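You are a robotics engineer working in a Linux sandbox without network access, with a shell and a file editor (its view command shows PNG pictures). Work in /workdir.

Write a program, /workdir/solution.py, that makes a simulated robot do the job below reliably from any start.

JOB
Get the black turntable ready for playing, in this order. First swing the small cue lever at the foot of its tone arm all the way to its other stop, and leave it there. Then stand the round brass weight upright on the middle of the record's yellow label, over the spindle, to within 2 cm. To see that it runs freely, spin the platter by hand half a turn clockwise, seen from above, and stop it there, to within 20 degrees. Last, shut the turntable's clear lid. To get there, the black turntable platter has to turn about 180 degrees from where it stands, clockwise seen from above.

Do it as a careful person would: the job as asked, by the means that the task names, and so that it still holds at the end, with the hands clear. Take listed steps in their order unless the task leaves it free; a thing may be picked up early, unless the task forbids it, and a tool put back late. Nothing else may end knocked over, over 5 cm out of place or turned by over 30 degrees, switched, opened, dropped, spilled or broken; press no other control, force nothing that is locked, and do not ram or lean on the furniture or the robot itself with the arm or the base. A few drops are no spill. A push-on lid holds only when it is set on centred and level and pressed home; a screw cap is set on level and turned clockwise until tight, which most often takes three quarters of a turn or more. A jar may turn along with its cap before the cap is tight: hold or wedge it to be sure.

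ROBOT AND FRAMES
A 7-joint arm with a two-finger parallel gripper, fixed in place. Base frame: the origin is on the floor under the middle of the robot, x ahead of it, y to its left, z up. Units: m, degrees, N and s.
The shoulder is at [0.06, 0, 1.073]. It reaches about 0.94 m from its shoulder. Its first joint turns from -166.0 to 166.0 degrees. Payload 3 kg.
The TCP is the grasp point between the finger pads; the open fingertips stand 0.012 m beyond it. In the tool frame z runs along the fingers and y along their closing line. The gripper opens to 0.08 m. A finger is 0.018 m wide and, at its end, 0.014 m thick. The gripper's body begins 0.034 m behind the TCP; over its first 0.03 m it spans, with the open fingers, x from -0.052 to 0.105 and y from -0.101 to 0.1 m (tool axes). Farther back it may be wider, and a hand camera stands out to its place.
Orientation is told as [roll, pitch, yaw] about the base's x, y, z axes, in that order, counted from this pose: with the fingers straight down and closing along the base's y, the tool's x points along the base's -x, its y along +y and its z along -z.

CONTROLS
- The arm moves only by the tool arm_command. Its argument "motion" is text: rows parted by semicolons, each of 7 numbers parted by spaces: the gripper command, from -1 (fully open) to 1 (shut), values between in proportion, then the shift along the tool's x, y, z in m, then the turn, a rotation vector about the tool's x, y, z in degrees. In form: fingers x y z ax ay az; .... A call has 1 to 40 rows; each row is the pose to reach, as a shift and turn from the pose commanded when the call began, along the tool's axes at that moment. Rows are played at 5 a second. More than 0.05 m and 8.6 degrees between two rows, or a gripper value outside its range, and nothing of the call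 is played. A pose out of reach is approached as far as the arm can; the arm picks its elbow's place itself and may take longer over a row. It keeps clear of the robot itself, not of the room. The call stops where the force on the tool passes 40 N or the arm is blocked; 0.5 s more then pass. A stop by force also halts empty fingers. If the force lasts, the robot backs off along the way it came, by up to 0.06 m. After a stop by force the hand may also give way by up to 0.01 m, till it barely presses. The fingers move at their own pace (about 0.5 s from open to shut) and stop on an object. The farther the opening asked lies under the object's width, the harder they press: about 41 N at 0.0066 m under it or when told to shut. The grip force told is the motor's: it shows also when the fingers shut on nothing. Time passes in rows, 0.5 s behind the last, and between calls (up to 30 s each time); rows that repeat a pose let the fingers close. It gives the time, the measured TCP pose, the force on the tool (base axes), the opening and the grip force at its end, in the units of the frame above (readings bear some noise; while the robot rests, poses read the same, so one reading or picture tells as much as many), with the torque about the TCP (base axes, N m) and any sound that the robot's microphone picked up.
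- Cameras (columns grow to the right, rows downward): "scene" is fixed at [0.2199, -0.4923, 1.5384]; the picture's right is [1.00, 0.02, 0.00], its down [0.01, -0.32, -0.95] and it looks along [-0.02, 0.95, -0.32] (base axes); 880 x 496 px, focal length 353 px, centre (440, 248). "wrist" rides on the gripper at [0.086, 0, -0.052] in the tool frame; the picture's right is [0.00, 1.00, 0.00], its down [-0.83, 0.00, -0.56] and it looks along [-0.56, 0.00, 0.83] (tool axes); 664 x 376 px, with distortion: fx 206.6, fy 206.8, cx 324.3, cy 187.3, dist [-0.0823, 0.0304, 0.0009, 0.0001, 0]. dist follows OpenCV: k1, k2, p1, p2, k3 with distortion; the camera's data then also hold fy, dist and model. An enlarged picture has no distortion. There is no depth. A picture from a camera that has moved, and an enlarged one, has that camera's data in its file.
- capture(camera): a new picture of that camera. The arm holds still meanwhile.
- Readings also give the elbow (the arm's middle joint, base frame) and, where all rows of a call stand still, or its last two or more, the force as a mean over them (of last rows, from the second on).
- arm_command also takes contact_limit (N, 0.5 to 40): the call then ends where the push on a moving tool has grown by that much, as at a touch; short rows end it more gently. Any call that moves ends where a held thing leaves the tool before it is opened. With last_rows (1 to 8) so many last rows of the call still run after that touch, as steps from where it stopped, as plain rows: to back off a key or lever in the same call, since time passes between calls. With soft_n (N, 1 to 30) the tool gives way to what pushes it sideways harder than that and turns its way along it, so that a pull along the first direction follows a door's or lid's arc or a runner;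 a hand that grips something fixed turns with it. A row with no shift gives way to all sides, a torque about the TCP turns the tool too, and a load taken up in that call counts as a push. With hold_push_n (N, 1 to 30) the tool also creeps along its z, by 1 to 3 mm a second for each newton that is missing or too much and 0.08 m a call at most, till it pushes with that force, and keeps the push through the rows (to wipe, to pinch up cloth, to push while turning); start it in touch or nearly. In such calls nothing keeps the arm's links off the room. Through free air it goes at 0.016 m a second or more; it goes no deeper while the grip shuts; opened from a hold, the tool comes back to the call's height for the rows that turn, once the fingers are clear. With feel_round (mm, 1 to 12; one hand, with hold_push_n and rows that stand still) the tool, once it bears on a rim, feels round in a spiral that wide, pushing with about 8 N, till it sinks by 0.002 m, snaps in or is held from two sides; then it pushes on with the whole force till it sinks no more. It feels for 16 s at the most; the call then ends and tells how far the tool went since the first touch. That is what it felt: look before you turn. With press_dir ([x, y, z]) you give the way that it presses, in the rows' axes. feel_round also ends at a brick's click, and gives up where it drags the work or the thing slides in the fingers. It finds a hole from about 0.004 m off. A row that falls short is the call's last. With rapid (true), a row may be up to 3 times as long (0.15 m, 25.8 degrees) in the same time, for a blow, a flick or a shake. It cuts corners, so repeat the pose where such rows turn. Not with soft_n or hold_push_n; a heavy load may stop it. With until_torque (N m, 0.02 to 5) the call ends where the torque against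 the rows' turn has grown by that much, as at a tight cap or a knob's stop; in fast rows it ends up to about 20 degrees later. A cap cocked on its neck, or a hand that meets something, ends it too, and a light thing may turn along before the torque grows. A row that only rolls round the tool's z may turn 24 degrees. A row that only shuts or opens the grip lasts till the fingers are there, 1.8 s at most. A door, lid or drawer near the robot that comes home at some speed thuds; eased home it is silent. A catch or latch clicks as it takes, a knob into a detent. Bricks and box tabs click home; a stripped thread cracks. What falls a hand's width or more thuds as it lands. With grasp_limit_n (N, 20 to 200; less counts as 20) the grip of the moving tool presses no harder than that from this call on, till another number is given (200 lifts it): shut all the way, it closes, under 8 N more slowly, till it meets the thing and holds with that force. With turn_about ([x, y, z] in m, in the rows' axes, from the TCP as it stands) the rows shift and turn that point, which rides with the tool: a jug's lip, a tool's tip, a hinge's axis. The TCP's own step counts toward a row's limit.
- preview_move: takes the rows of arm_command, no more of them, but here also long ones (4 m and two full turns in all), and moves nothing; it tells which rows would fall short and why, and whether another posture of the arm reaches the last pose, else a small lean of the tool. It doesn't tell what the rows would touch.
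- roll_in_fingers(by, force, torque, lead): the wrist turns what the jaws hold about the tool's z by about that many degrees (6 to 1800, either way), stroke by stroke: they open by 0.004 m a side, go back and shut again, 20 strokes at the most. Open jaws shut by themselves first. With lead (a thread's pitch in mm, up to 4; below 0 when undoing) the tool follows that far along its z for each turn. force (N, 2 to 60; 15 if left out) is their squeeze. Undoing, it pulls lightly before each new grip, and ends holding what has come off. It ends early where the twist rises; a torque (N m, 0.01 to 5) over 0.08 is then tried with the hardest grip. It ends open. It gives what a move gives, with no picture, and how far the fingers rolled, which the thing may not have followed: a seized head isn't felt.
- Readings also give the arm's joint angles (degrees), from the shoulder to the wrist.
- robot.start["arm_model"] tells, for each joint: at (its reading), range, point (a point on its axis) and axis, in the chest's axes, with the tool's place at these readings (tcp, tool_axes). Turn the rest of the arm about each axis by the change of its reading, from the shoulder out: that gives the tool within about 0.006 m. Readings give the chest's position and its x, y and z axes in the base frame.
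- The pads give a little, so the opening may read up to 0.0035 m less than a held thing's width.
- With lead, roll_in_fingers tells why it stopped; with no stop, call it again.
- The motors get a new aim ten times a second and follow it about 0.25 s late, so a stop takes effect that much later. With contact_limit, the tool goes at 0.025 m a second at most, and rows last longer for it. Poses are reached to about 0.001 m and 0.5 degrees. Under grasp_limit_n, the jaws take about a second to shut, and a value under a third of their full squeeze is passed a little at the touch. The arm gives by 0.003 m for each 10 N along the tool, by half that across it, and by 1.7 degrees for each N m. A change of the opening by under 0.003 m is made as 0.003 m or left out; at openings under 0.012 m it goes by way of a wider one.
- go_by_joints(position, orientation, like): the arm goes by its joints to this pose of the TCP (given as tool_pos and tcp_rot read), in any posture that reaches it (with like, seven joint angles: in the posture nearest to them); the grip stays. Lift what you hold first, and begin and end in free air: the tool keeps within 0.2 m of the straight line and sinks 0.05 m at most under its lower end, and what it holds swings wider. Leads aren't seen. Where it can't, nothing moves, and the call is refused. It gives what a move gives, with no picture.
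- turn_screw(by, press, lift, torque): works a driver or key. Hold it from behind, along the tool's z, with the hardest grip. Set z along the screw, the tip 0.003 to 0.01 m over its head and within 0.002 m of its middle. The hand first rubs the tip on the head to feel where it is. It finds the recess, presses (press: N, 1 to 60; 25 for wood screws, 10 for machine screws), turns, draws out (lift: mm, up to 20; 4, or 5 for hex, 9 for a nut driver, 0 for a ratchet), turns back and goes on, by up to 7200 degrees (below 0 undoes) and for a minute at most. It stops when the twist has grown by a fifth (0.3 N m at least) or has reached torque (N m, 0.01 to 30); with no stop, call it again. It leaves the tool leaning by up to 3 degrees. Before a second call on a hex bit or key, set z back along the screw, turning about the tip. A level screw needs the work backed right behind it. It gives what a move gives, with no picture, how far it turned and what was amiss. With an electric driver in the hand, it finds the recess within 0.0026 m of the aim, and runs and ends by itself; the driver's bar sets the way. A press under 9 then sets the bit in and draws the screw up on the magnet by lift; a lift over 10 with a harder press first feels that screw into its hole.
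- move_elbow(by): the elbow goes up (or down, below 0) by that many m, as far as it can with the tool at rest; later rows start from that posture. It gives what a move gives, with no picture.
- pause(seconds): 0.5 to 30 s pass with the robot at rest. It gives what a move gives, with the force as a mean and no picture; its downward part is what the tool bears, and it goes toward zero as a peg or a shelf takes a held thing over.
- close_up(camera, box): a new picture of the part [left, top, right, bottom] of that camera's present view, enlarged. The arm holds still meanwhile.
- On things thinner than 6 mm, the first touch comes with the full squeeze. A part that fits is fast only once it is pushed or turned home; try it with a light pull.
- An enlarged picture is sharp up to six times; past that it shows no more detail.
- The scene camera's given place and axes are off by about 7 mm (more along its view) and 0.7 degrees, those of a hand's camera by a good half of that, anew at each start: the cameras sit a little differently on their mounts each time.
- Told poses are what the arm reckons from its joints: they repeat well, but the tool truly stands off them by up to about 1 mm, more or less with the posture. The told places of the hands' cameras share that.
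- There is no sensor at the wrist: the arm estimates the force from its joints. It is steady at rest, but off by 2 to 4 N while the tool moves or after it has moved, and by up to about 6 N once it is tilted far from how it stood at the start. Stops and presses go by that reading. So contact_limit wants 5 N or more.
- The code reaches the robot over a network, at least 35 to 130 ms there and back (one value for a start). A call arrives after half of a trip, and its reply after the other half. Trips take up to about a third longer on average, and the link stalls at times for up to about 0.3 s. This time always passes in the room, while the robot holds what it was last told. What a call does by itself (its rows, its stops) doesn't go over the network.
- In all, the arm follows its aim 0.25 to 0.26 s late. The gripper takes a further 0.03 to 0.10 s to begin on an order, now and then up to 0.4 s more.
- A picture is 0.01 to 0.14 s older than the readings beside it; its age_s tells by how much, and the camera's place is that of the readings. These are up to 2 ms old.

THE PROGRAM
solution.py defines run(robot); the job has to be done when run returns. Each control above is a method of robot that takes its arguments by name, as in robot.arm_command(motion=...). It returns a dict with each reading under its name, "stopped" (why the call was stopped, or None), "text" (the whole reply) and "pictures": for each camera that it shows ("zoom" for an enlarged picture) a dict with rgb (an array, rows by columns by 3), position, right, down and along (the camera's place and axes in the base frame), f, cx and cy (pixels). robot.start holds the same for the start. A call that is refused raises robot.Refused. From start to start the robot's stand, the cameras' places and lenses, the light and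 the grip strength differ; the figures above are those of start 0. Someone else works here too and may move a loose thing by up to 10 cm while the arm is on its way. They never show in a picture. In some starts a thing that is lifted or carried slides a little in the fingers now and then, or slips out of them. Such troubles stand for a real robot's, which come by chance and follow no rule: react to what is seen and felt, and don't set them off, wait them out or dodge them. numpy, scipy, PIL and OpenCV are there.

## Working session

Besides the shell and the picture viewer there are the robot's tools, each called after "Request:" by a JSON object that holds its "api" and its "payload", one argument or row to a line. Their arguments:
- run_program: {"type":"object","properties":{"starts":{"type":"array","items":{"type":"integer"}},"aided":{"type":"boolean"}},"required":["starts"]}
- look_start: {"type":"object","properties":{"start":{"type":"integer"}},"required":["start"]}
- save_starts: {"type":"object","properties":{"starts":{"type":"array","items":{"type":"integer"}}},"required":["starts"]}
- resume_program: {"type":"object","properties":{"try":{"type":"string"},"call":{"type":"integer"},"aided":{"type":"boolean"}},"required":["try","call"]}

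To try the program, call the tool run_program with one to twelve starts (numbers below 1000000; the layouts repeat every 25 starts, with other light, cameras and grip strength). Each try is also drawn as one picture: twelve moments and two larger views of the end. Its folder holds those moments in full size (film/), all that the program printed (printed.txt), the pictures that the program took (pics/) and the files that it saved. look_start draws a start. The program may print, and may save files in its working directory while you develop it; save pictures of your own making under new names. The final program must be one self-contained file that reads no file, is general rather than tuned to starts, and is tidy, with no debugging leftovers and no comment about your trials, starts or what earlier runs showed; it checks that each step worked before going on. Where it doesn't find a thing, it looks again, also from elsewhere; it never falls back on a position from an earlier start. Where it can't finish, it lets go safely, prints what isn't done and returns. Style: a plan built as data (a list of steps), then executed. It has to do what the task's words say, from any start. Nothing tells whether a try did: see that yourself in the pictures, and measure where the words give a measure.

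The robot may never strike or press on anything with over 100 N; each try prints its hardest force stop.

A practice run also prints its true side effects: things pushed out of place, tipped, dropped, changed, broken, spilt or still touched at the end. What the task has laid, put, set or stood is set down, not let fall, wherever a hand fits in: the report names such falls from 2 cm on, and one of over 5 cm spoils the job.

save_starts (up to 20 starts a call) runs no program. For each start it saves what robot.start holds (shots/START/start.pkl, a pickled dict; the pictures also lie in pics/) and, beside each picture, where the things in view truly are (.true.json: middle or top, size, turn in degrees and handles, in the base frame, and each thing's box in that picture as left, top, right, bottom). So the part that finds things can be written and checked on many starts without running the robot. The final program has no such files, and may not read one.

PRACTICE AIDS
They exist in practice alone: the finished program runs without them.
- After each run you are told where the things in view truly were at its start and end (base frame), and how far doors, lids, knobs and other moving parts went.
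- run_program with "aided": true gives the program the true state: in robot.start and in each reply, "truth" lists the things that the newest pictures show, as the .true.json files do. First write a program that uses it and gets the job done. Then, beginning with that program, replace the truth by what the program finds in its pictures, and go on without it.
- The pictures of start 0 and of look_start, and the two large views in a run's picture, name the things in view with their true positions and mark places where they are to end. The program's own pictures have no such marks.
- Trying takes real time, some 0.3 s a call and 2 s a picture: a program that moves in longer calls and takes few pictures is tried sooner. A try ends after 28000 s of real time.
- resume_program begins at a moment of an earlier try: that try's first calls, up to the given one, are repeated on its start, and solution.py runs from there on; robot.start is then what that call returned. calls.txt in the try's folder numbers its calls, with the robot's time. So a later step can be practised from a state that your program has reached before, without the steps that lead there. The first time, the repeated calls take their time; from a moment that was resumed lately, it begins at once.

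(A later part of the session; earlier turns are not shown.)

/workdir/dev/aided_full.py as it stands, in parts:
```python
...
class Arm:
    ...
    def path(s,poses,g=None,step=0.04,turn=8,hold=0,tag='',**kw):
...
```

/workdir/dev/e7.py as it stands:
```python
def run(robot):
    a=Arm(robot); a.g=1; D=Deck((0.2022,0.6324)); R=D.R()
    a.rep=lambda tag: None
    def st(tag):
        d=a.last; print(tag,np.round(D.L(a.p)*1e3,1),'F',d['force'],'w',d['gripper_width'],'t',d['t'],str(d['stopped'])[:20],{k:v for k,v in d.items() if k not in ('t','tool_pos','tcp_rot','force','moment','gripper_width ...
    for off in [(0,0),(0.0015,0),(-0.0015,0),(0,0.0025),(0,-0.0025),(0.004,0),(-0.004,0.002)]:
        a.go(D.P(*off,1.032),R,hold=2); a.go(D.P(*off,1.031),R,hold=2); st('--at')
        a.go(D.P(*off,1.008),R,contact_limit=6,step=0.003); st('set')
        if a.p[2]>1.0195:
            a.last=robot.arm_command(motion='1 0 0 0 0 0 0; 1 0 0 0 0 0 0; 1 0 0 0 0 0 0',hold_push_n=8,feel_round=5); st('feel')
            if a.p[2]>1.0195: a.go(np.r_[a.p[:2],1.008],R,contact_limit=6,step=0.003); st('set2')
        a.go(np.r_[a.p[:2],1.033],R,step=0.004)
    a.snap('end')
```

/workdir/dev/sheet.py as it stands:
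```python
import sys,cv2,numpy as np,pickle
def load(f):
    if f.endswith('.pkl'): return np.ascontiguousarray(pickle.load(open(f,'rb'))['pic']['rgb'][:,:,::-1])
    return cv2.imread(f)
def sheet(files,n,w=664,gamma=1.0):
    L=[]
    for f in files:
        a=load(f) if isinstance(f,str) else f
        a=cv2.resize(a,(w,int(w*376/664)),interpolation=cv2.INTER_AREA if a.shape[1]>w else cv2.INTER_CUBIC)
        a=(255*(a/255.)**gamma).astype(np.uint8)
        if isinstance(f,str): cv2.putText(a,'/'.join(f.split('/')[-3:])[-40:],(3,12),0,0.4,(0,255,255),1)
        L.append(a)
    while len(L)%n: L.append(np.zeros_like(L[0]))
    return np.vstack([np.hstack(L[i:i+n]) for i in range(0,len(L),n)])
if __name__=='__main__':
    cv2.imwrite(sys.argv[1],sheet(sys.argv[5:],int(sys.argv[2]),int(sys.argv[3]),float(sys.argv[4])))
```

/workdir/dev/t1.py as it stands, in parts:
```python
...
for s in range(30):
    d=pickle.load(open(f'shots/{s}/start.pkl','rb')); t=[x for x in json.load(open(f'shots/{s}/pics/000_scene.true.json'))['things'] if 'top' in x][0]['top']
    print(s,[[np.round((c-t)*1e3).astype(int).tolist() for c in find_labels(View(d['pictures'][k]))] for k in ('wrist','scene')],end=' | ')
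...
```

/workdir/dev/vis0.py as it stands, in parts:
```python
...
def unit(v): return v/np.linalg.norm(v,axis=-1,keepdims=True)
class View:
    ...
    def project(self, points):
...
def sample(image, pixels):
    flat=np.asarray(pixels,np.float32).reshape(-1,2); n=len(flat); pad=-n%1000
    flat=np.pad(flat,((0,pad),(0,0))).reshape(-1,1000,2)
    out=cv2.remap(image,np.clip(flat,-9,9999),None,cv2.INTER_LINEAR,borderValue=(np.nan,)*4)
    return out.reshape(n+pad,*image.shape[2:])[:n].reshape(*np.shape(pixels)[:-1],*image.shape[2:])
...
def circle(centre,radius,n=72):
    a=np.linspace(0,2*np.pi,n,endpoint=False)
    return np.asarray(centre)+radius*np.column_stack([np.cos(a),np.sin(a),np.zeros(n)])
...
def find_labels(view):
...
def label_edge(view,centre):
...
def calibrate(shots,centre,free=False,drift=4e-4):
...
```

Request:
{"api": "resume_program", "payload": {
  "try": "010_start0",
  "call": 54,
  "aided": true
}}

```text
start 0: the program ran to its end; ended at 114 s after 33 calls; force stops 0; side effects: record weight is still touched; picture: runs/011_start0/film.png
truly, at the start (base frame, m): brass weight middle [-0.015, 0.602, 0.986], turned -45.0 degrees; middle of the black turntable's record top [0.202, 0.632, 0.996], turned -45.0 degrees; black turntable platter middle [0.202, 0.632, 0.981], turned to -0.0 degrees (shut 0.0, open 360.0); turntable lid middle [0.361, 0.72, 1.188], turned to 75.0 degrees (shut 0.0, open 75.0)
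truly, at the end (base frame, m): black turntable cue lever middle [0.404, 0.508, 1.003], turned to 49.9 degrees (shut 0.0, open 50.0); brass weight middle [0.202, 0.633, 1.032], turned -45.0 degrees; middle of the black turntable's record top [0.202, 0.632, 0.996], turned -45.0 degrees; black turntable platter middle [0.202, 0.632, 0.981], turned to 0.4 degrees (shut 0.0, open 360.0); turntable lid middle [0.361, 0.72, 1.188], turned to 75.0 degrees (shut 0.0, open 75.0); record middle [0.202, 0.632, 0.995], turned -45.0 degrees; black turntable middle [0.228, 0.588, 0.952], turned -45.0 degrees; black turntable arm tube middle [0.411, 0.558, 1.023], turned to 0.2 degrees (shut 0.0, open 14.0); black turntable tonearm middle [0.416, 0.564, 1.016], turned to 0.0 degrees (shut 0.0, open 51.0); black turntable speed key middle [0.202, 0.385, 0.98], slid to -0.0 (shut 0.0, open 0.002); black turntable start key middle [0.231, 0.356, 0.98], slid to -0.0 (shut 0.0, open 0.002); stylus box lid middle [-0.055, 0.704, 0.916], turned to -0.0 degrees (shut 0.0, open 105.0); disc tray middle [0.082, 0.613, 0.726], slid to 0.0 (shut 0.0, open 0.15); disc player middle [0.23, 0.583, 0.698], turned -45.0 degrees
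truly, parts that move: black turntable platter turns from 0 (shut) to 360 (open) degrees: -0 at the start, -0.5 to 0.6 on the way, 0.4 at the end; turntable lid turns from 0 (shut) to 75 (open) degrees: 75 at the start, 75 to 75 on the way, 75 at the end; black turntable speed key slides from 0 (shut) to 2 (open) mm: -0 at the start, -0 to -0 on the way, -0 at the end; black turntable start key slides from 0 (shut) to 2 (open) mm: -0 at the start, -0 to -0 on the way, -0 at the end; black turntable arm tube turns from 0 (shut) to 14 (open) degrees: -0.1 at the start, -0.1 to 0.2 on the way, 0.2 at the end; black turntable tonearm turns from 0 (shut) to 51 (open) degrees: -0 at the start, -0 to -0 on the way, 0 at the end; stylus box lid turns from 0 (shut) to 105 (open) degrees: -0 at the start, -0 to -0 on the way, -0 at the end; disc tray slides from 0 (shut) to 150 (open) mm: 0 at the start, 0 to 0 on the way, 0 at the end
--at [-5.0000e-01  4.0000e-01  1.0313e+03] F [-0.4, -1.4, -3.3] w 0.043 t 59.1 None {'mean force': [-0.25, -1.44, -3.33]}
set [-1.0000e-01  1.0000e-01  1.0169e+03] F [-0.3, -0.2, -2.1] w 0.043 t 61.3 stopped in row 7: th {}
--at [2.1000e+00 5.0000e-01 1.0314e+03] F [-0.9, 0.5, -4.7] w 0.043 t 65.5 None {'mean force': [-0.88, 0.53, -4.67]}
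set [1.000e+00 0.000e+00 1.017e+03] F [-1.9, -0.3, -1.0] w 0.043 t 67.5 stopped in row 7: th {}
--at [-1.400e+00 -1.000e-01  1.031e+03] F [-1.1, 0.2, -4.1] w 0.043 t 71.6 None {'mean force': [-1.34, 0.31, -3.95]}
set [-0.000e+00  3.000e-01  1.017e+03] F [0.4, -0.6, -2.6] w 0.043 t 73.7 stopped in row 7: th {}
--at [1.0000e-01 2.4000e+00 1.0308e+03] F [0.1, -0.8, -4.5] w 0.043 t 77.8 None {'mean force': [0.12, -0.84, -4.58]}
set [  -0.     2.5 1026.6] F [0.0, -1.1, -3.3] w 0.043 t 79.3 stopped in row 4: th {}
feel [8.0000e-01 5.0000e-01 1.0173e+03] F [-0.7, -0.2, -2.5] w 0.043 t 83.0 stopped in row 3: it {'mean force': [-1.23, -2.2, 1.65], 'the tool went since the first touch': [-0.0007, -0.0019, -0.0094]}
--at [  -0.    -3.3 1031. ] F [0.6, -0.1, -4.4] w 0.043 t 87.0 None {'mean force': [0.47, -0.26, -4.33]}
set [ 1.0000e-01 -2.9000e+00  1.0267e+03] F [0.7, 0.7, -3.2] w 0.043 t 88.5 stopped in row 4: th {}
feel [-3.0000e-01 -1.0000e-01  1.0171e+03] F [-0.2, -0.8, -2.3] w 0.043 t 91.5 stopped in row 3: it {'mean force': [1.65, 0.29, 0.0], 'the tool went since the first touch': [0.001, 0.0013, -0.0088]}
--at [4.2000e+00 1.0000e-01 1.0305e+03] F [0.0, -0.2, -4.5] w 0.043 t 95.4 None {'mean force': [-0.09, -0.15, -4.47]}
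set [3.800e+00 3.000e-01 1.027e+03] F [0.5, -0.4, -2.4] w 0.043 t 96.9 stopped in row 4: th {}
feel [8.0000e-01 8.0000e-01 1.0173e+03] F [-0.4, -0.8, -2.4] w 0.043 t 101.2 stopped in row 3: it {'mean force': [-0.83, -0.35, 2.02], 'the tool went since the first touch': [-0.0019, 0.0025, -0.0097]}
--at [  -3.9    2.2 1030.6] F [1.1, -0.9, -3.9] w 0.043 t 105.2 None {'mean force': [1.25, -0.97, -3.94]}
set [  -4.     2.2 1027. ] F [1.0, -0.8, -2.1] w 0.043 t 106.7 stopped in row 4: th {}
feel [-1.000e-01  5.000e-01  1.017e+03] F [-0.6, -0.4, -2.2] w 0.043 t 111.9 stopped in row 3: it {'mean force': [0.21, -1.75, 2.38], 'the tool went since the first touch': [0.0016, -0.0041, -0.0099]}
```

```bash
cd /workdir
cat > dev/data.py <<'E'
import sys,pickle,glob,json,warnings,os; warnings.simplefilter('ignore'); sys.path.insert(0,'dev')
import numpy as np, cv2
import vis0
np.set_printoptions(precision=2,suppress=True,linewidth=200)
RUNS=['runs/009_start1']+sorted(glob.glob('runs/010_*'),key=lambda r:int(r.split('start')[1]))
def ld(r,n): return pickle.load(open(f'{r}/{n}.pkl','rb'))
def has(r,n): return os.path.exists(f'{r}/{n}.pkl')
def truth(d,name):
    t=d['truth']
    return next((x for x in t if x['name']==name),None)
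if os.path.exists('dev/cal.pkl'): CAL=pickle.load(open('dev/cal.pkl','rb'))
else:
    CAL={}
    for r in RUNS:
        c1=vis0.find_labels(vis0.View(ld(r,'v1')['pic'])); shots=[]
        for n in ('v1z','c0z','c1z','c2z','c3z'):
            p=ld(r,n)['pic']; p['rgb']=np.asarray(p['rgb'],np.float32); c,px=vis0.label_edge(vis0.View(p),c1[0]); shots.append((p,px))
        x=vis0.calibrate(shots,c1[0]); CAL[r]=(x[:6],x[6:9])
    pickle.dump(CAL,open('dev/cal.pkl','wb'))
U=np.array([1,-1,0])/2**.5; V=np.array([1,1,0])/2**.5; Z=np.array([0,0,1.])
def P(r,u,v,z): 
    u,v,z=np.broadcast_arrays(u,v,z); return CAL[r][1]+u[...,None]*U+v[...,None]*V+(z[...,None]-0.996)*Z
def view(r,n): return vis0.View(ld(r,n)['pic'],CAL[r][0])
def rect(r,n,u0,u1,v0,v1,z,res):
    u,v=np.meshgrid(np.arange(u0,u1,res),np.arange(v1,v0,-res)); w=view(r,n)
    return np.nan_to_num(vis0.sample(w.rgb,w.project(P(r,u,v,z))))
E
cat > dev/t2.py <<'E'
from data import *
L=[]
for r in [RUNS[1],RUNS[5]]:
    row=[]
    for n,z in (('v1k',0.978),('c0',0.978),('c2',0.978)):
        a=rect(r,n,0.10,0.28,-0.22,-0.13,z,0.0003); a=(255*(a/255)**0.6).astype(np.uint8)[:,:,::-1].copy()
        for u in np.arange(0.1,0.28,0.01): cv2.line(a,(int(round((u-0.1)/0.0003)),0),(int(round((u-0.1)/0.0003)),12),(0,255,0),1)
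        for v in np.arange(-0.22,-0.13,0.01): cv2.line(a,(0,int(round((-0.13-v)/0.0003))),(12,int(round((-0.13-v)/0.0003))),(0,255,0),1)
        row.append(a)
    L.append(np.hstack(row))
cv2.imwrite('/tmp/a.png',np.vstack(L))
for r in RUNS:
    a=rect(r,'v1k',0.10,0.28,-0.22,-0.13,0.978,0.0001).mean(2); a=np.log(cv2.GaussianBlur(a,(0,0),3)+5)
    pu=np.diff(a[int(0.025/1e-4):int(0.06/1e-4)].mean(0)); pv=np.diff(a[:,int(0.03/1e-4):int(0.14/1e-4)].mean(1))
    print(r[-7:],'u %.1f %.1f'%(100+0.1*pu[:400].argmax(),100+0.1*(1400+pu[1400:1700].argmin())),'v %.1f %.1f'%(-130-0.1*pv[:300].argmax(),-130-0.1*(600+pv[600:800].argmin())))
E
python dev/t2.py
```

```text
_start1 u 120.1 240.0 v -151.2 -199.0
_start0 u 119.9 264.3 v -152.3 -200.1
_start2 u 120.0 240.0 v -152.0 -199.9
_start3 u 119.9 240.0 v -151.1 -199.2
_start4 u 119.3 269.1 v -152.4 -200.2
_start5 u 119.5 254.3 v -152.6 -200.4
_start6 u 119.9 240.0 v -152.3 -200.2
_start7 u 119.6 254.7 v -152.3 -200.2
_start8 u 119.6 269.6 v -152.1 -199.8
_start9 u 119.7 262.1 v -152.3 -200.4
start10 u 119.8 250.8 v -151.8 -199.6
start11 u 119.9 263.6 v -152.5 -200.4
start12 u 118.7 246.9 v -153.7 -201.4
```

View /tmp/a.png

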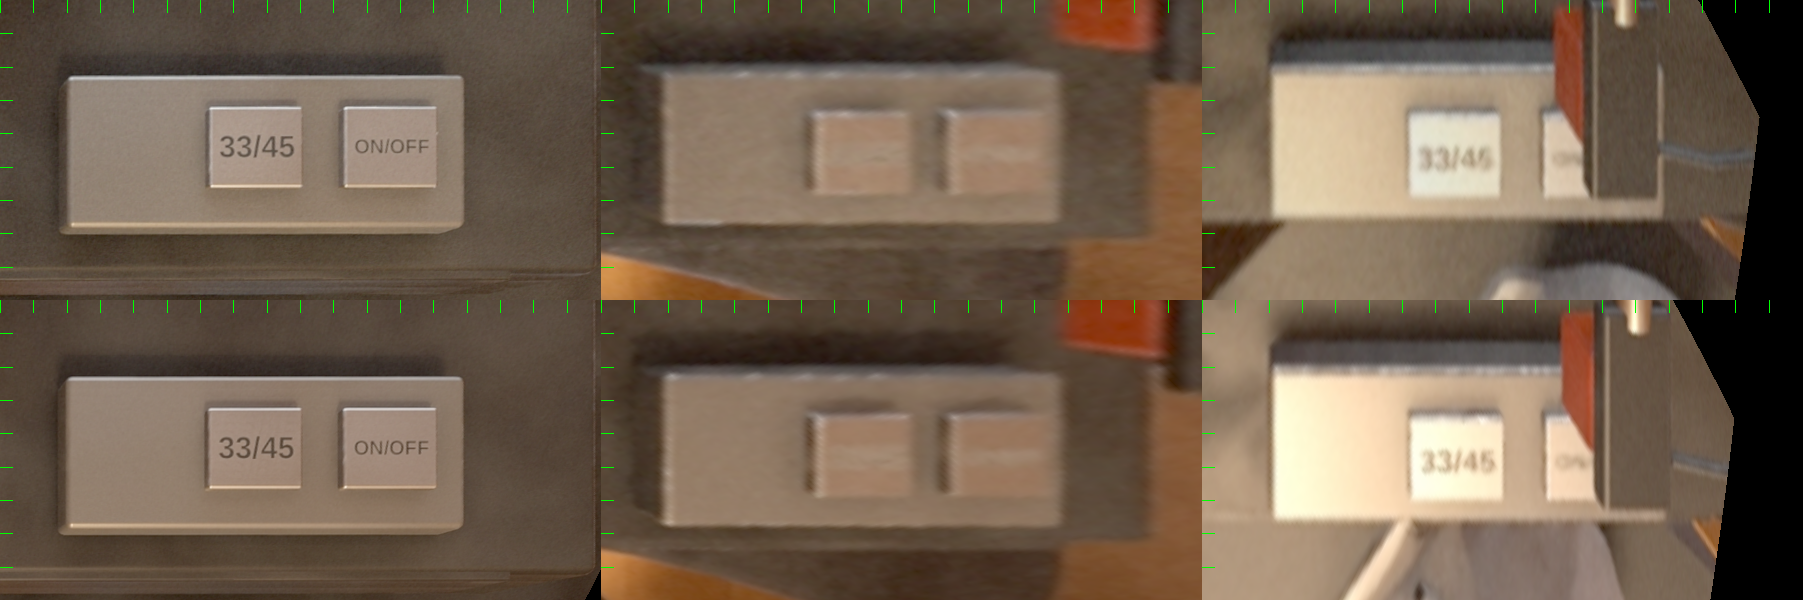

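```bash
cd /workdir && cat > dev/vis1.py <<'E'
import itertools
from vis0 import *
def dot(a,b): return np.sum(a*b,axis=-1,keepdims=True)
def tensor(view,blur):
    c=view.__dict__.setdefault('_t',{})
    if blur not in c:
        smooth=cv2.GaussianBlur(np.log(view.rgb+20),(0,0),blur)
        gy,gx=np.gradient(smooth,axis=(0,1))
        t=np.dstack([(gx*gx).sum(2),(gx*gy).sum(2),(gy*gy).sum(2)])
        c[blur]=t/np.median(t[...,0]+t[...,2])
    return c[blur]
def edge_each(view,outline,blur,k=2.):
    points,tangents=outline
    px=view.project(points); t=unit(view.project(points+1e-4*tangents)-px)
    xx,xy,yy=np.moveaxis(sample(tensor(view,blur),px),-1,0)
    along=xx*t[...,0]**2+2*xy*t[...,0]*t[...,1]+yy*t[...,1]**2
    across=xx+yy-along
    return np.nan_to_num(np.log((np.sqrt(np.abs(across))+k)/(np.sqrt(np.abs(along))+k)))
def edge_score(view,outline,blur): return edge_each(view,outline,blur).mean(-1)
def segment(a,b,n):
    s=np.linspace(0.08,0.92,n)[:,None]
    a,b=a[...,None,:],b[...,None,:]
    p=a+s*(b-a)
    return p,np.broadcast_to(unit(b-a),p.shape)
def join(*parts):
    return [np.concatenate(x,axis=-2) for x in zip(*parts)]
def cylinder(eye,foot,axis,length,radius,n=12,cap=None,ends=(1,1)):
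    foot,axis=np.broadcast_arrays(foot,axis)
    off=eye-foot; height=dot(off,axis); off=off-height*axis
    near=unit(off); side=np.cross(axis,near)
    seen=np.arccos(np.minimum(radius/dot(off,near),1))
    def arc(h,r,half,m):
        a=(half*np.linspace(-1,1,m+2)[1:-1])[...,None]
        x,y=near[...,None,:],side[...,None,:]
        return (foot+h*axis)[...,None,:]+r*(np.cos(a)*x+np.sin(a)*y),np.cos(a)*y-np.sin(a)*x
    parts=[]
    for s in (-1,1):
        e=foot+radius*(np.cos(seen)*near+s*np.sin(seen)*side)
        parts.append(segment(e,e+(length-(cap[1] if cap else 0))*axis,n))
    if ends[0]: parts.append(arc(0,radius,np.where(height<0,np.pi,seen),ends[0]*n))
    if ends[1]: parts.append(arc(length,cap[0] if cap else radius,np.where(height>length,np.pi,seen),ends[1]*n))
    return join(*parts)
def draw(view,outline,g=0.6):
    a=(255*(view.rgb/255)**g).astype(np.uint8)[:,:,::-1].copy()
    for x,y in view.project(outline[0]): cv2.circle(a,(int(round(x)),int(round(y))),2,(0,255,0),-1)
    return a
E
cat > dev/t3.py <<'E'
from data import *
from vis1 import *
from scipy.optimize import minimize
import sheet
# lever: fit shared geometry
views=[(r,n,view(r,n)) for r in RUNS[1:] for n in ('l0z','l1z','l2z','l3z')]
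def lever(r,w,x,up):
    piv=P(r,x[0],x[1],x[2]); a=np.radians(x[3]+50*up); ax=-V*np.cos(a)+Z*np.sin(a)
    return join(cylinder(w.origin,piv+x[4]*ax,ax,x[5]-x[4],x[6],8,ends=(1,2)),cylinder(w.origin,piv+0.004*ax,ax,x[4]-0.008,x[7],8,ends=(0,0)))
sc=np.array([1e-3,1e-3,1e-3,2,1e-3,1e-3,5e-4,3e-4]); x=np.array([.229,.068,.980,10,.029,.042,.0045,.0013])
for r in RUNS[1:]:
    y=x.copy()
    for blur in (8,4,2):
        f=lambda d:-np.mean([edge_score(w,lever(r,w,y+d*sc,n in('l2z','l3z')),blur) for q,n,w in views if q==r])+0.002*(d**2).sum()
        o=minimize(f,np.zeros(8),method='Powell',options=dict(xtol=0.02,ftol=1e-3)); y=y+o.x*sc
    print(r[-7:],y*[1e3,1e3,1e3,1,1e3,1e3,1e3,1e3],'%.2f'%o.fun)
    if r==RUNS[1]: cv2.imwrite('/tmp/a.png',sheet.sheet([draw(w,lever(r,w,y,n in('l2z','l3z'))) for q,n,w in views if q==r],2))
E
time python dev/t3.py
```

```text
_start0 [229.84  69.7  980.3    7.21  29.37  40.45   3.99   1.11] -0.88
_start2 [230.16  69.83 979.84   7.43  28.73  40.65   3.85   1.14] -1.01
_start3 [229.46  70.3  979.5    7.64  28.74  40.48   4.13   1.18] -0.90
_start4 [229.9   69.34 979.28   8.48  29.08  40.29   3.76   1.32] -0.99
_start5 [229.62  69.67 979.27   8.04  28.53  40.32   3.82   1.17] -1.03
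_start6 [229.81  70.2  979.57   7.45  28.69  40.73   3.91   1.15] -0.93
_start7 [229.32  70.98 979.     7.8   29.49  40.78   4.05   1.13] -0.85
_start8 [229.66  69.7  979.68   8.39  29.01  38.84   4.17   1.1 ] -0.78
_start9 [229.94  69.56 979.48   7.84  28.74  40.42   3.83   1.32] -0.88
start10 [229.54  70.28 979.34   7.56  29.12  40.69   3.84   1.06] -0.95
start11 [229.21  69.75 979.99   7.53  29.42  40.37   3.88   1.08] -0.93
start12 [230.01  68.57 980.48   8.28  28.08  40.04   3.87   0.87] -0.83
real	0m27.589s
user	0m26.250s
sys	0m0.592s
```

View /tmp/a.png

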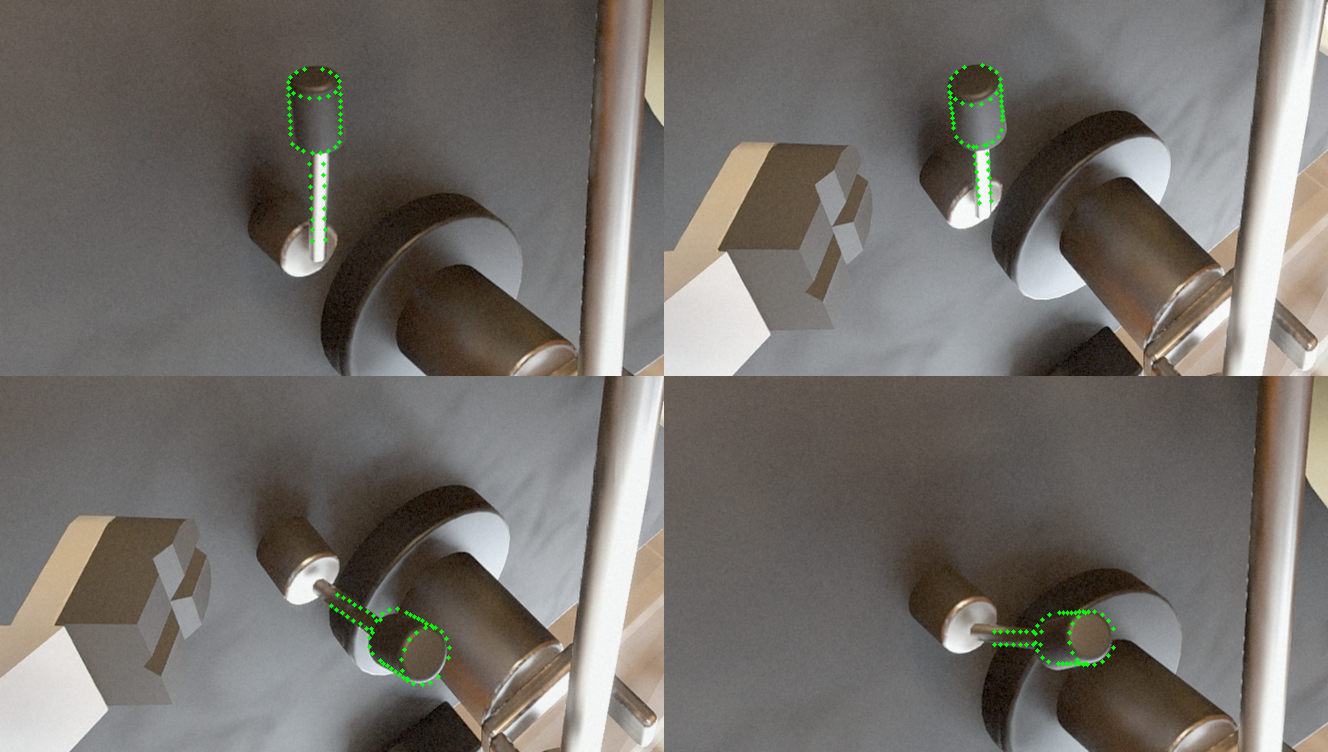

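```bash
cd /workdir && cat > dev/t4.py <<'E'
from data import *
from vis1 import *
from scipy.optimize import minimize
import sheet
def fit(model,views,x,sc,blurs=(8,4,2)):
    y=np.array(x,float); sc=np.array(sc)
    for blur in blurs:
        f=lambda d:-np.mean([edge_score(w,model(w,y+d*sc),blur) for w in views])+0.002*(d**2).sum()
        o=minimize(f,np.zeros(len(y)),method='Powell',options=dict(xtol=0.02,ftol=1e-3)); y=y+o.x*sc
    return y,o.fun
L=[]
for r in RUNS[1:7]:
    vs=[view(r,n) for n in ('l0z','l1z','l2z','l3z')]
    m=lambda w,x: cylinder(w.origin,P(r,x[0],x[1],.966),Z,x[2],x[3],8,ends=(1,2))
    y,s=fit(m,vs,[.2297,.0698,.013,.005],[1e-3,1e-3,1e-3,5e-4]); print(r[-7:],y*1e3,s)
    if r==RUNS[1]: L+=[draw(w,m(w,y)) for w in vs[:2]]
for r in RUNS[1:]:
    k=1 if has(r,'w2z_1') else 0
    vs=[view(r,n) for n in ('w1z_%d'%k,'w2z_%d'%k)]; t=np.array(truth(ld(r,'w2z_%d'%k),'brass weight')['centre'])
    m=lambda w,x: cylinder(w.origin,np.r_[t[:2]+x[:2],CAL[r][1][2]-0.03+x[2]],Z,x[3],x[4],12,cap=(x[5],0.005),ends=(1,3))
    y,s=fit(m,vs,[0,0,0,.04,.0215,.020],[1e-3,1e-3,1e-3,1e-3,5e-4,5e-4]); print(r[-7:],y*1e3,s)
    if r==RUNS[1]: L+=[draw(w,m(w,y)) for w in vs]
for r in RUNS[1:]:
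    if r.endswith('t2'): continue
    vs=[view(r,n) for n in ('r0z',)]
    m=lambda w,x: cylinder(w.origin,P(r,x[0],x[1],.996),Z,x[2],x[3],12,cap=(x[4],0.005),ends=(1,3))
    y,s=fit(m,vs,[0,0,.04,.0215,.020],[1e-3,1e-3,1e-3,5e-4,5e-4]); print(r[-7:],y*1e3,s)
    if r in RUNS[1:4]: L+=[draw(w,m(w,y)) for w in vs]
cv2.imwrite('/tmp/a.png',sheet.sheet(L,2))
E
time python dev/t4.py
```

```text
_start0 [230.38  67.58  12.12   5.86] -1.2599568481456238
_start2 [230.63  67.79  11.79   5.97] -1.4433500429952895
_start3 [230.27  67.49  12.15   5.88] -1.1407334796188167
_start4 [230.4   67.53  11.75   5.97] -1.3722997334047304
_start5 [230.34  67.7   11.78   6.02] -1.3927062922681566
_start6 [230.53  67.66  12.01   5.89] -1.3473578132023587
_start0 [ 1.22  0.74 -1.05 37.23 21.38 20.02] -1.772960547974546
_start2 [ 0.7  -0.43 -1.85 37.39 21.74 20.21] -1.902900370855091
_start3 [ 0.64  0.83 -1.02 37.39 21.34 20.05] -1.825899236068019
_start4 [-0.33 -0.26 -0.64 37.05 21.29 19.88] -1.9080099159446526
_start5 [ 1.34  0.61 -1.39 37.68 21.32 20.01] -1.7688881425753538
_start6 [ 1.9   0.38 -1.21 37.41 21.63 20.17] -1.7034648535038595
_start7 [ 1.63  0.55 -1.34 37.05 21.48 20.1 ] -1.6851150553503975
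_start8 [ 0.93  0.27 -1.09 37.55 21.28 19.95] -1.5920324774207182
_start9 [ 0.35 -0.04 -0.54 36.92 21.44 20.  ] -1.7714200248577785
start10 [-0.45  0.65 -1.93 37.79 21.4  20.1 ] -1.7820631743811124
start11 [-0.31  0.43 -0.96 37.1  21.56 20.02] -1.8070015616168327
start12 [ 0.89  1.12 -1.03 37.7  21.31 19.94] -1.6807446188005328
_start0 [-0.27 -0.8  37.52 21.02 19.78] -1.7552902420192598
_start3 [-0.33 -0.68 37.94 20.87 19.85] -1.9330266944549435
_start4 [ 0.34 -0.56 37.27 20.99 19.76] -1.9757576089346878
_start5 [ 0.34 -0.89 38.26 20.88 19.66] -1.7974904838389811
_start6 [ 0.41 -0.8  36.95 21.23 19.88] -1.8728669811027279
_start7 [ 0.22  0.18 37.29 21.   19.88] -1.693855907490137
_start8 [-0.32 -0.08 36.94 21.07 19.93] -1.6786826759435076
_start9 [-0.53 -1.18 37.66 20.81 19.67] -1.8841058860161022
start10 [ 0.29 -0.13 37.42 21.02 19.77] -1.8646032324099475
start11 [-0.22  0.19 36.51 21.23 19.83] -1.8959015542999955
start12 [-0.31 -1.29 37.76 21.05 19.74] -1.8337299686482795
real	0m14.217s
user	0m13.753s
sys	0m0.254s
```

View /tmp/a.png

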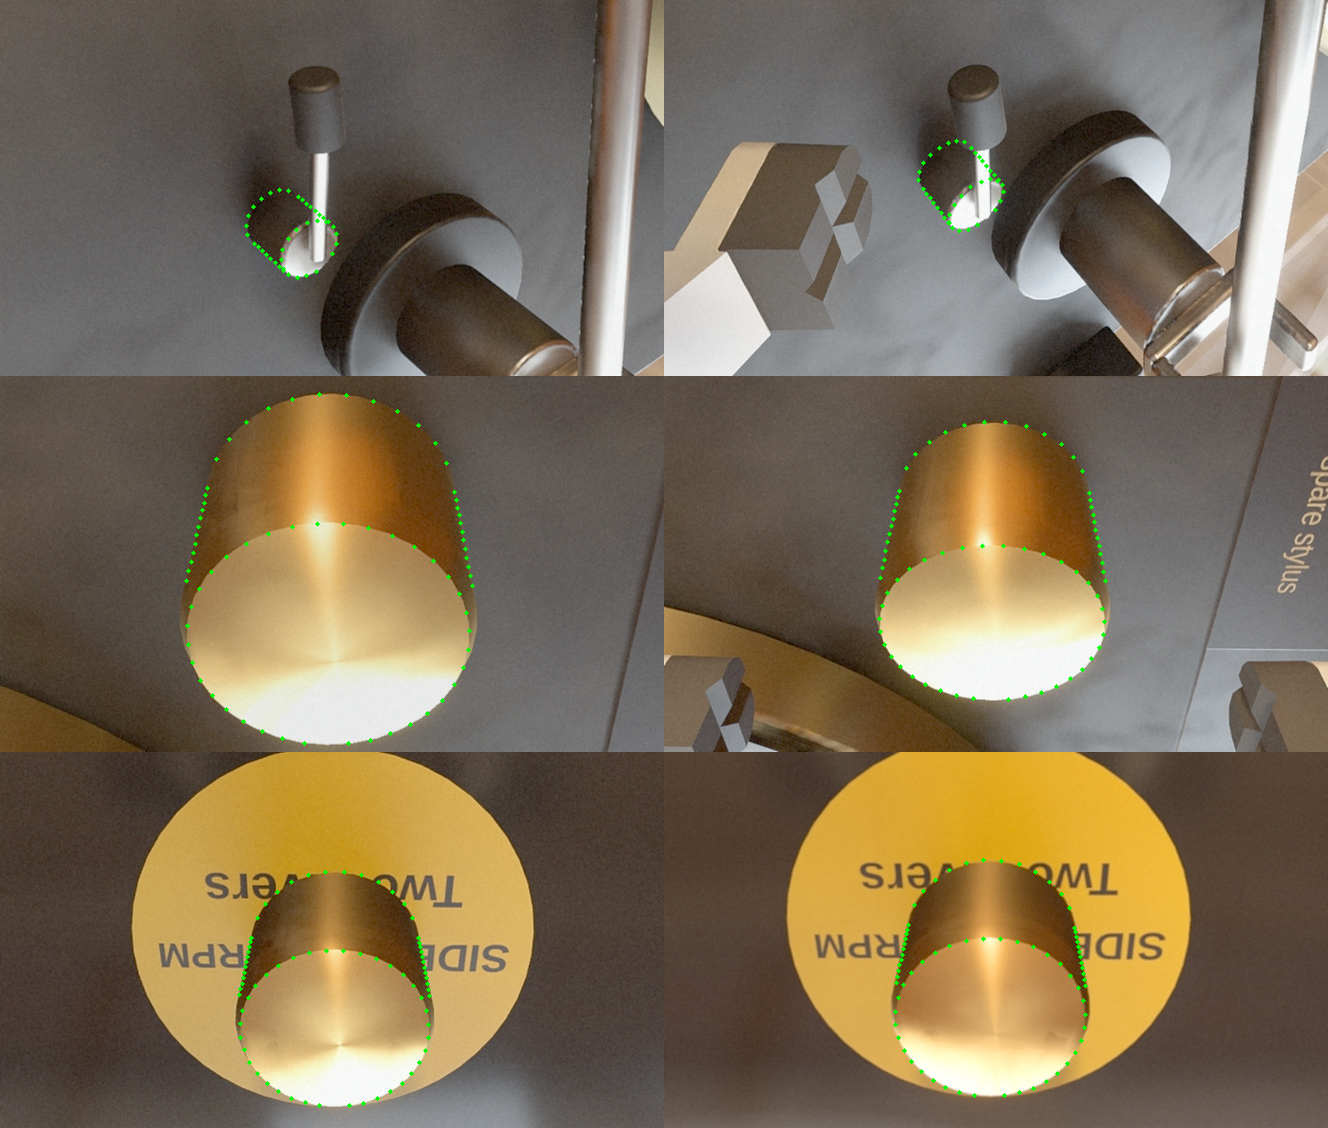

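```bash
cd /workdir
for s in 0 5 7 10 12 11; do echo == $s; grep -E "^(survey|over|near|down|set|rim|spin|lid|pull|home)" runs/010_start$s/printed.txt | sed -E 's/^([a-z]+) .* q \[([^]]*)\].*/\1 \2/' | awk '{printf "%s(%d %d %d) ",$1,$2,$4,$8}'; echo; done; grep -n "blocked" runs/010_start11/printed.txt | cut -c1-400; python dev/sheet.py /tmp/a.png 2 900 0.7 runs/010_start0/{v0,end}.pkl runs/010_start7/{v0,end}.pkl
```

```text
== 0
survey(88 3 46) over(84 0 39) near(56 -16 -25) near(58 -13 -27) over(68 18 40) over(73 25 55) down(73 24 57) set(63 15 36) rim(61 20 13) spin(70 22 92) rim(55 26 13) spin(66 27 93) rim(50 30 12) spin(63 31 94) lid(55 2 -166) pull(58 2 -163) home(65 16 -144) lid(0 0 0) 
== 5
survey(101 -5 49) over(115 -25 49) near(100 -66 -29) near(104 -65 -34) over(94 -5 44) over(96 2 53) down(95 3 52) set(87 -11 29) rim(88 -8 18) spin(88 3 86) rim(81 -1 15) spin(81 10 87) rim(75 5 13) spin(74 17 89) lid(90 -41 -173) pull(94 -27 -152) home(101 -19 -135) lid(0 0 0) 
== 7
survey(77 4 38) over(85 -6 35) near(65 -36 -32) near(67 -33 -35) over(69 10 32) over(71 22 46) over(69 19 40) down(69 21 41) set(61 10 27) rim(64 9 5) spin(60 27 83) rim(59 15 2) spin(53 34 83) rim(53 20 0) spin(46 41 83) lid(71 -26 -177) pull(74 -18 -165) home(81 -5 -146) lid(0 0 0) 
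== 10
survey(91 -3 42) over(89 -9 36) near(68 -39 -33) near(70 -36 -35) over(73 6 34) over(75 18 47) down(74 19 49) set(61 9 27) rim(65 9 5) spin(61 27 83) rim(59 14 3) spin(54 33 83) rim(54 20 0) spin(47 40 83) lid(72 -27 -178) pull(74 -19 -165) home(83 -7 -145) lid(0 0 0) 
== 12
survey(98 -5 47) over(100 -14 42) near(59 -19 -25) near(61 -16 -27) over(70 15 40) over(76 22 55) down(76 22 57) set(65 13 35) rim(63 18 14) spin(72 20 91) rim(57 24 14) spin(68 25 92) rim(52 29 13) spin(64 29 93) lid(56 0 -167) pull(60 0 -163) home(67 15 -144) lid(0 0 0) 
== 11
survey(5 1 6) over(31 38 18) near(7 28 -28) near(10 30 -29) over(21 49 17) over(9 84 39) over(23 65 30) down(14 78 33) set(-39 110 15) rim(24 54 -8) spin(-11 98 60) rim(-39 122 43) spin(-23 113 74) rim(-42 124 40) spin(-26 116 75) lid(1 119 -146) pull(-25 134 -115) home(-14 115 -95) lid(0 0 0) 
48:spin t 75.4 p [0.0425, 0.5396, 0.9855] [-0.2, 0.1, 8.6] F [-0.8, -0.4, 0.4] M [-0.01, 0.03, -0.15] w 0.0 17.5 q [-11.0, -26.5, 98.7, 124.4, 32.1, 56.1, 60.7] stop stopped in row 20: the arm was blocked (hand on something outside); the commanded pose is now the measured one {"joints allow a turn about the tool's z of": [0.0, -290.0], 'stops so far': 1, 'stopped in row 20': 'the arm was blocked (
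49:off t 76.7 p [0.0365, 0.5429, 0.985] [-0.3, 0.1, 6.7] F [0.3, -0.4, 0.0] M [0.07, -0.12, -0.07] w 0.0 17.6 q [-11.8, -25.8, 100.2, 123.8, 31.2, 55.8, 63.9] stop stopped in row 4: the arm was blocked (arm near the robot's body); the commanded pose is now the measured one {"joints allow a turn about the tool's z of": [0.0, -290.0], 'stops so far': 2, 'stopped in row 4': "the arm was blocked (arm 
```

View /tmp/a.png

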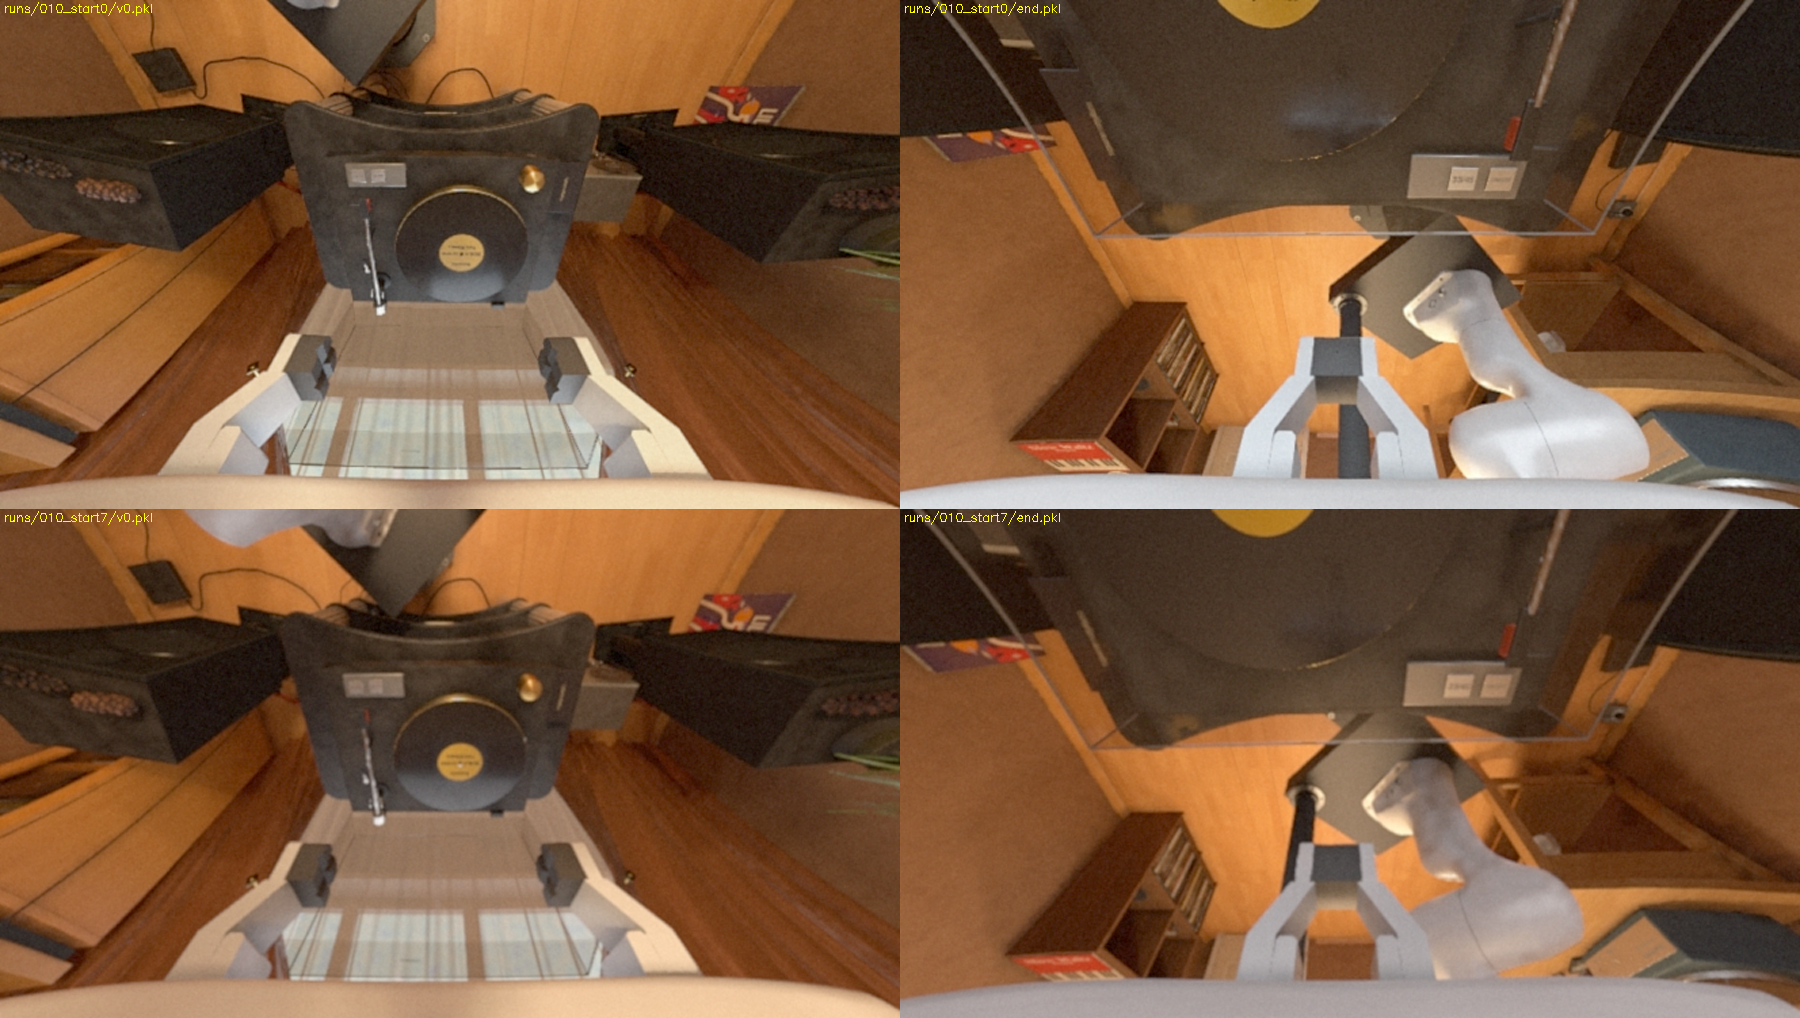

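```bash
cd /workdir && cat > dev/t5.py <<'E'
from data import *
import vis1
from vis1 import *
from scipy.optimize import minimize
import sheet
def tensor(view,blur):
    c=view.__dict__.setdefault('_t',{})
    if blur not in c:
        smooth=cv2.GaussianBlur(np.log(view.rgb+20),(0,0),0.8)
        gy,gx=np.gradient(smooth,axis=(0,1))
        t=np.dstack([(gx*gx).sum(2),(gx*gy).sum(2),(gy*gy).sum(2)])
        c[blur]=cv2.GaussianBlur(t/np.median(t[...,0]+t[...,2]),(0,0),blur)
    return c[blur]
vis1.tensor=tensor
def lid(r,ang,x,n=20):
    t=np.radians(ang)
    LP=lambda u,q,h: P(r,u,0.182-q*np.cos(t)+h*np.sin(t),0.982+q*np.sin(t)+h*np.cos(t))
    u0,u1,q,h1,h0=x
    parts=[]
    for h in (h0,h1):
        parts+=[segment(LP(u0,0,h),LP(u0,q,h),n),segment(LP(u1,0,h),LP(u1,q,h),n),segment(LP(u0,q,h),LP(u1,q,h),n)]
    parts+=[segment(LP(u,q,h0),LP(u,q,h1),6) for u in (u0,u1)]
    return join(*parts)
x0=np.array([-.19,.29,.389,.062,-.014]); L=[]
for r in RUNS[1:6]:
    y=x0.copy(); e=view(r,'end'); o=view(r,'v0')
    for blur in (3,1.5):
        f=lambda d:-edge_score(e,lid(r,0.,y+d*2e-3),blur)-edge_score(o,lid(r,75.,y+d*2e-3),blur)+0.001*(d**2).sum()
        s=minimize(f,np.zeros(5),method='Powell',options=dict(xtol=0.02,ftol=1e-3)); y=y+s.x*2e-3
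    print(r[-7:],y*1e3,s.fun)
    if r==RUNS[1]: L+=[draw(e,lid(r,0.,y)),draw(o,lid(r,75.,y))]; yy=y
A=np.arange(0,85,1.)
for r in RUNS:
    s=int(r.split('start')[1]); sc=View(pickle.load(open(f'shots/{s}/start.pkl','rb'))['pictures']['scene'])
    out=[]
    for w in (view(r,'v0'),view(r,'v1'),sc,view(r,'end')):
        z=np.array([edge_score(w,lid(r,a,yy),1.5) for a in A]); k=z.argmax(); out.append('%2d %.2f (%.2f)'%(A[k],z[k],z[np.abs(A-A[k])>6].max()))
    print(r[-7:],' | '.join(out))
    if r==RUNS[1]: L+=[draw(sc,lid(r,75.,yy)),draw(view(r,'v1'),lid(r,75.,yy))]
cv2.imwrite('/tmp/a.png',sheet.sheet(L,2,900))
E
time python dev/t5.py
```

```text
_start0 [-181.75  278.05  385.12   60.58  -15.84] -0.7618750401517933
_start2 [-182.08  281.64  386.43   59.58  -17.15] -1.0242346496276966
_start3 [-184.39  281.26  385.74   59.99  -17.76] -0.8680339044194434
_start4 [-188.07  286.92  389.89   54.16  -21.96] -0.6903693147654278
_start5 [-182.64  282.86  386.06   59.01  -14.27] -0.923613356135632
_start1 75 0.43 (0.27) | 49 0.17 (0.10) | 79 0.31 (0.18) |  0 0.46 (0.17)
_start0 75 0.32 (0.26) | 43 0.17 (0.12) |  1 0.35 (0.21) |  0 0.45 (0.17)
_start2 75 0.49 (0.25) | 52 0.16 (0.13) | 82 0.11 (0.10) |  0 0.51 (0.17)
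_start3 74 0.43 (0.18) | 43 0.20 (0.15) |  1 0.35 (0.31) |  0 0.41 (0.16)
_start4 76 0.16 (0.14) | 51 0.14 (0.08) | 76 0.36 (0.19) |  0 0.48 (0.17)
_start5 75 0.47 (0.24) |  7 0.09 (0.09) |  2 0.27 (0.18) |  0 0.44 (0.18)
_start6 75 0.47 (0.22) | 54 0.11 (0.09) |  2 0.24 (0.18) |  0 0.42 (0.16)
_start7 76 0.32 (0.19) | 49 0.11 (0.08) | 74 0.26 (0.25) |  0 0.37 (0.12)
_start8 75 0.35 (0.17) | 44 0.08 (0.07) | 83 0.17 (0.17) |  0 0.36 (0.16)
_start9 75 0.40 (0.21) | 52 0.14 (0.11) | 80 0.27 (0.25) |  0 0.44 (0.16)
start10 75 0.41 (0.22) | 53 0.13 (0.10) | 84 0.16 (0.14) |  0 0.42 (0.14)
start11 76 0.17 (0.09) | 43 0.19 (0.12) |  1 0.18 (0.14) |  0 0.53 (0.18)
start12 74 0.33 (0.24) | 42 0.12 (0.08) | 76 0.37 (0.24) |  0 0.46 (0.19)
real	0m5.515s
user	0m5.328s
sys	0m0.220s
```

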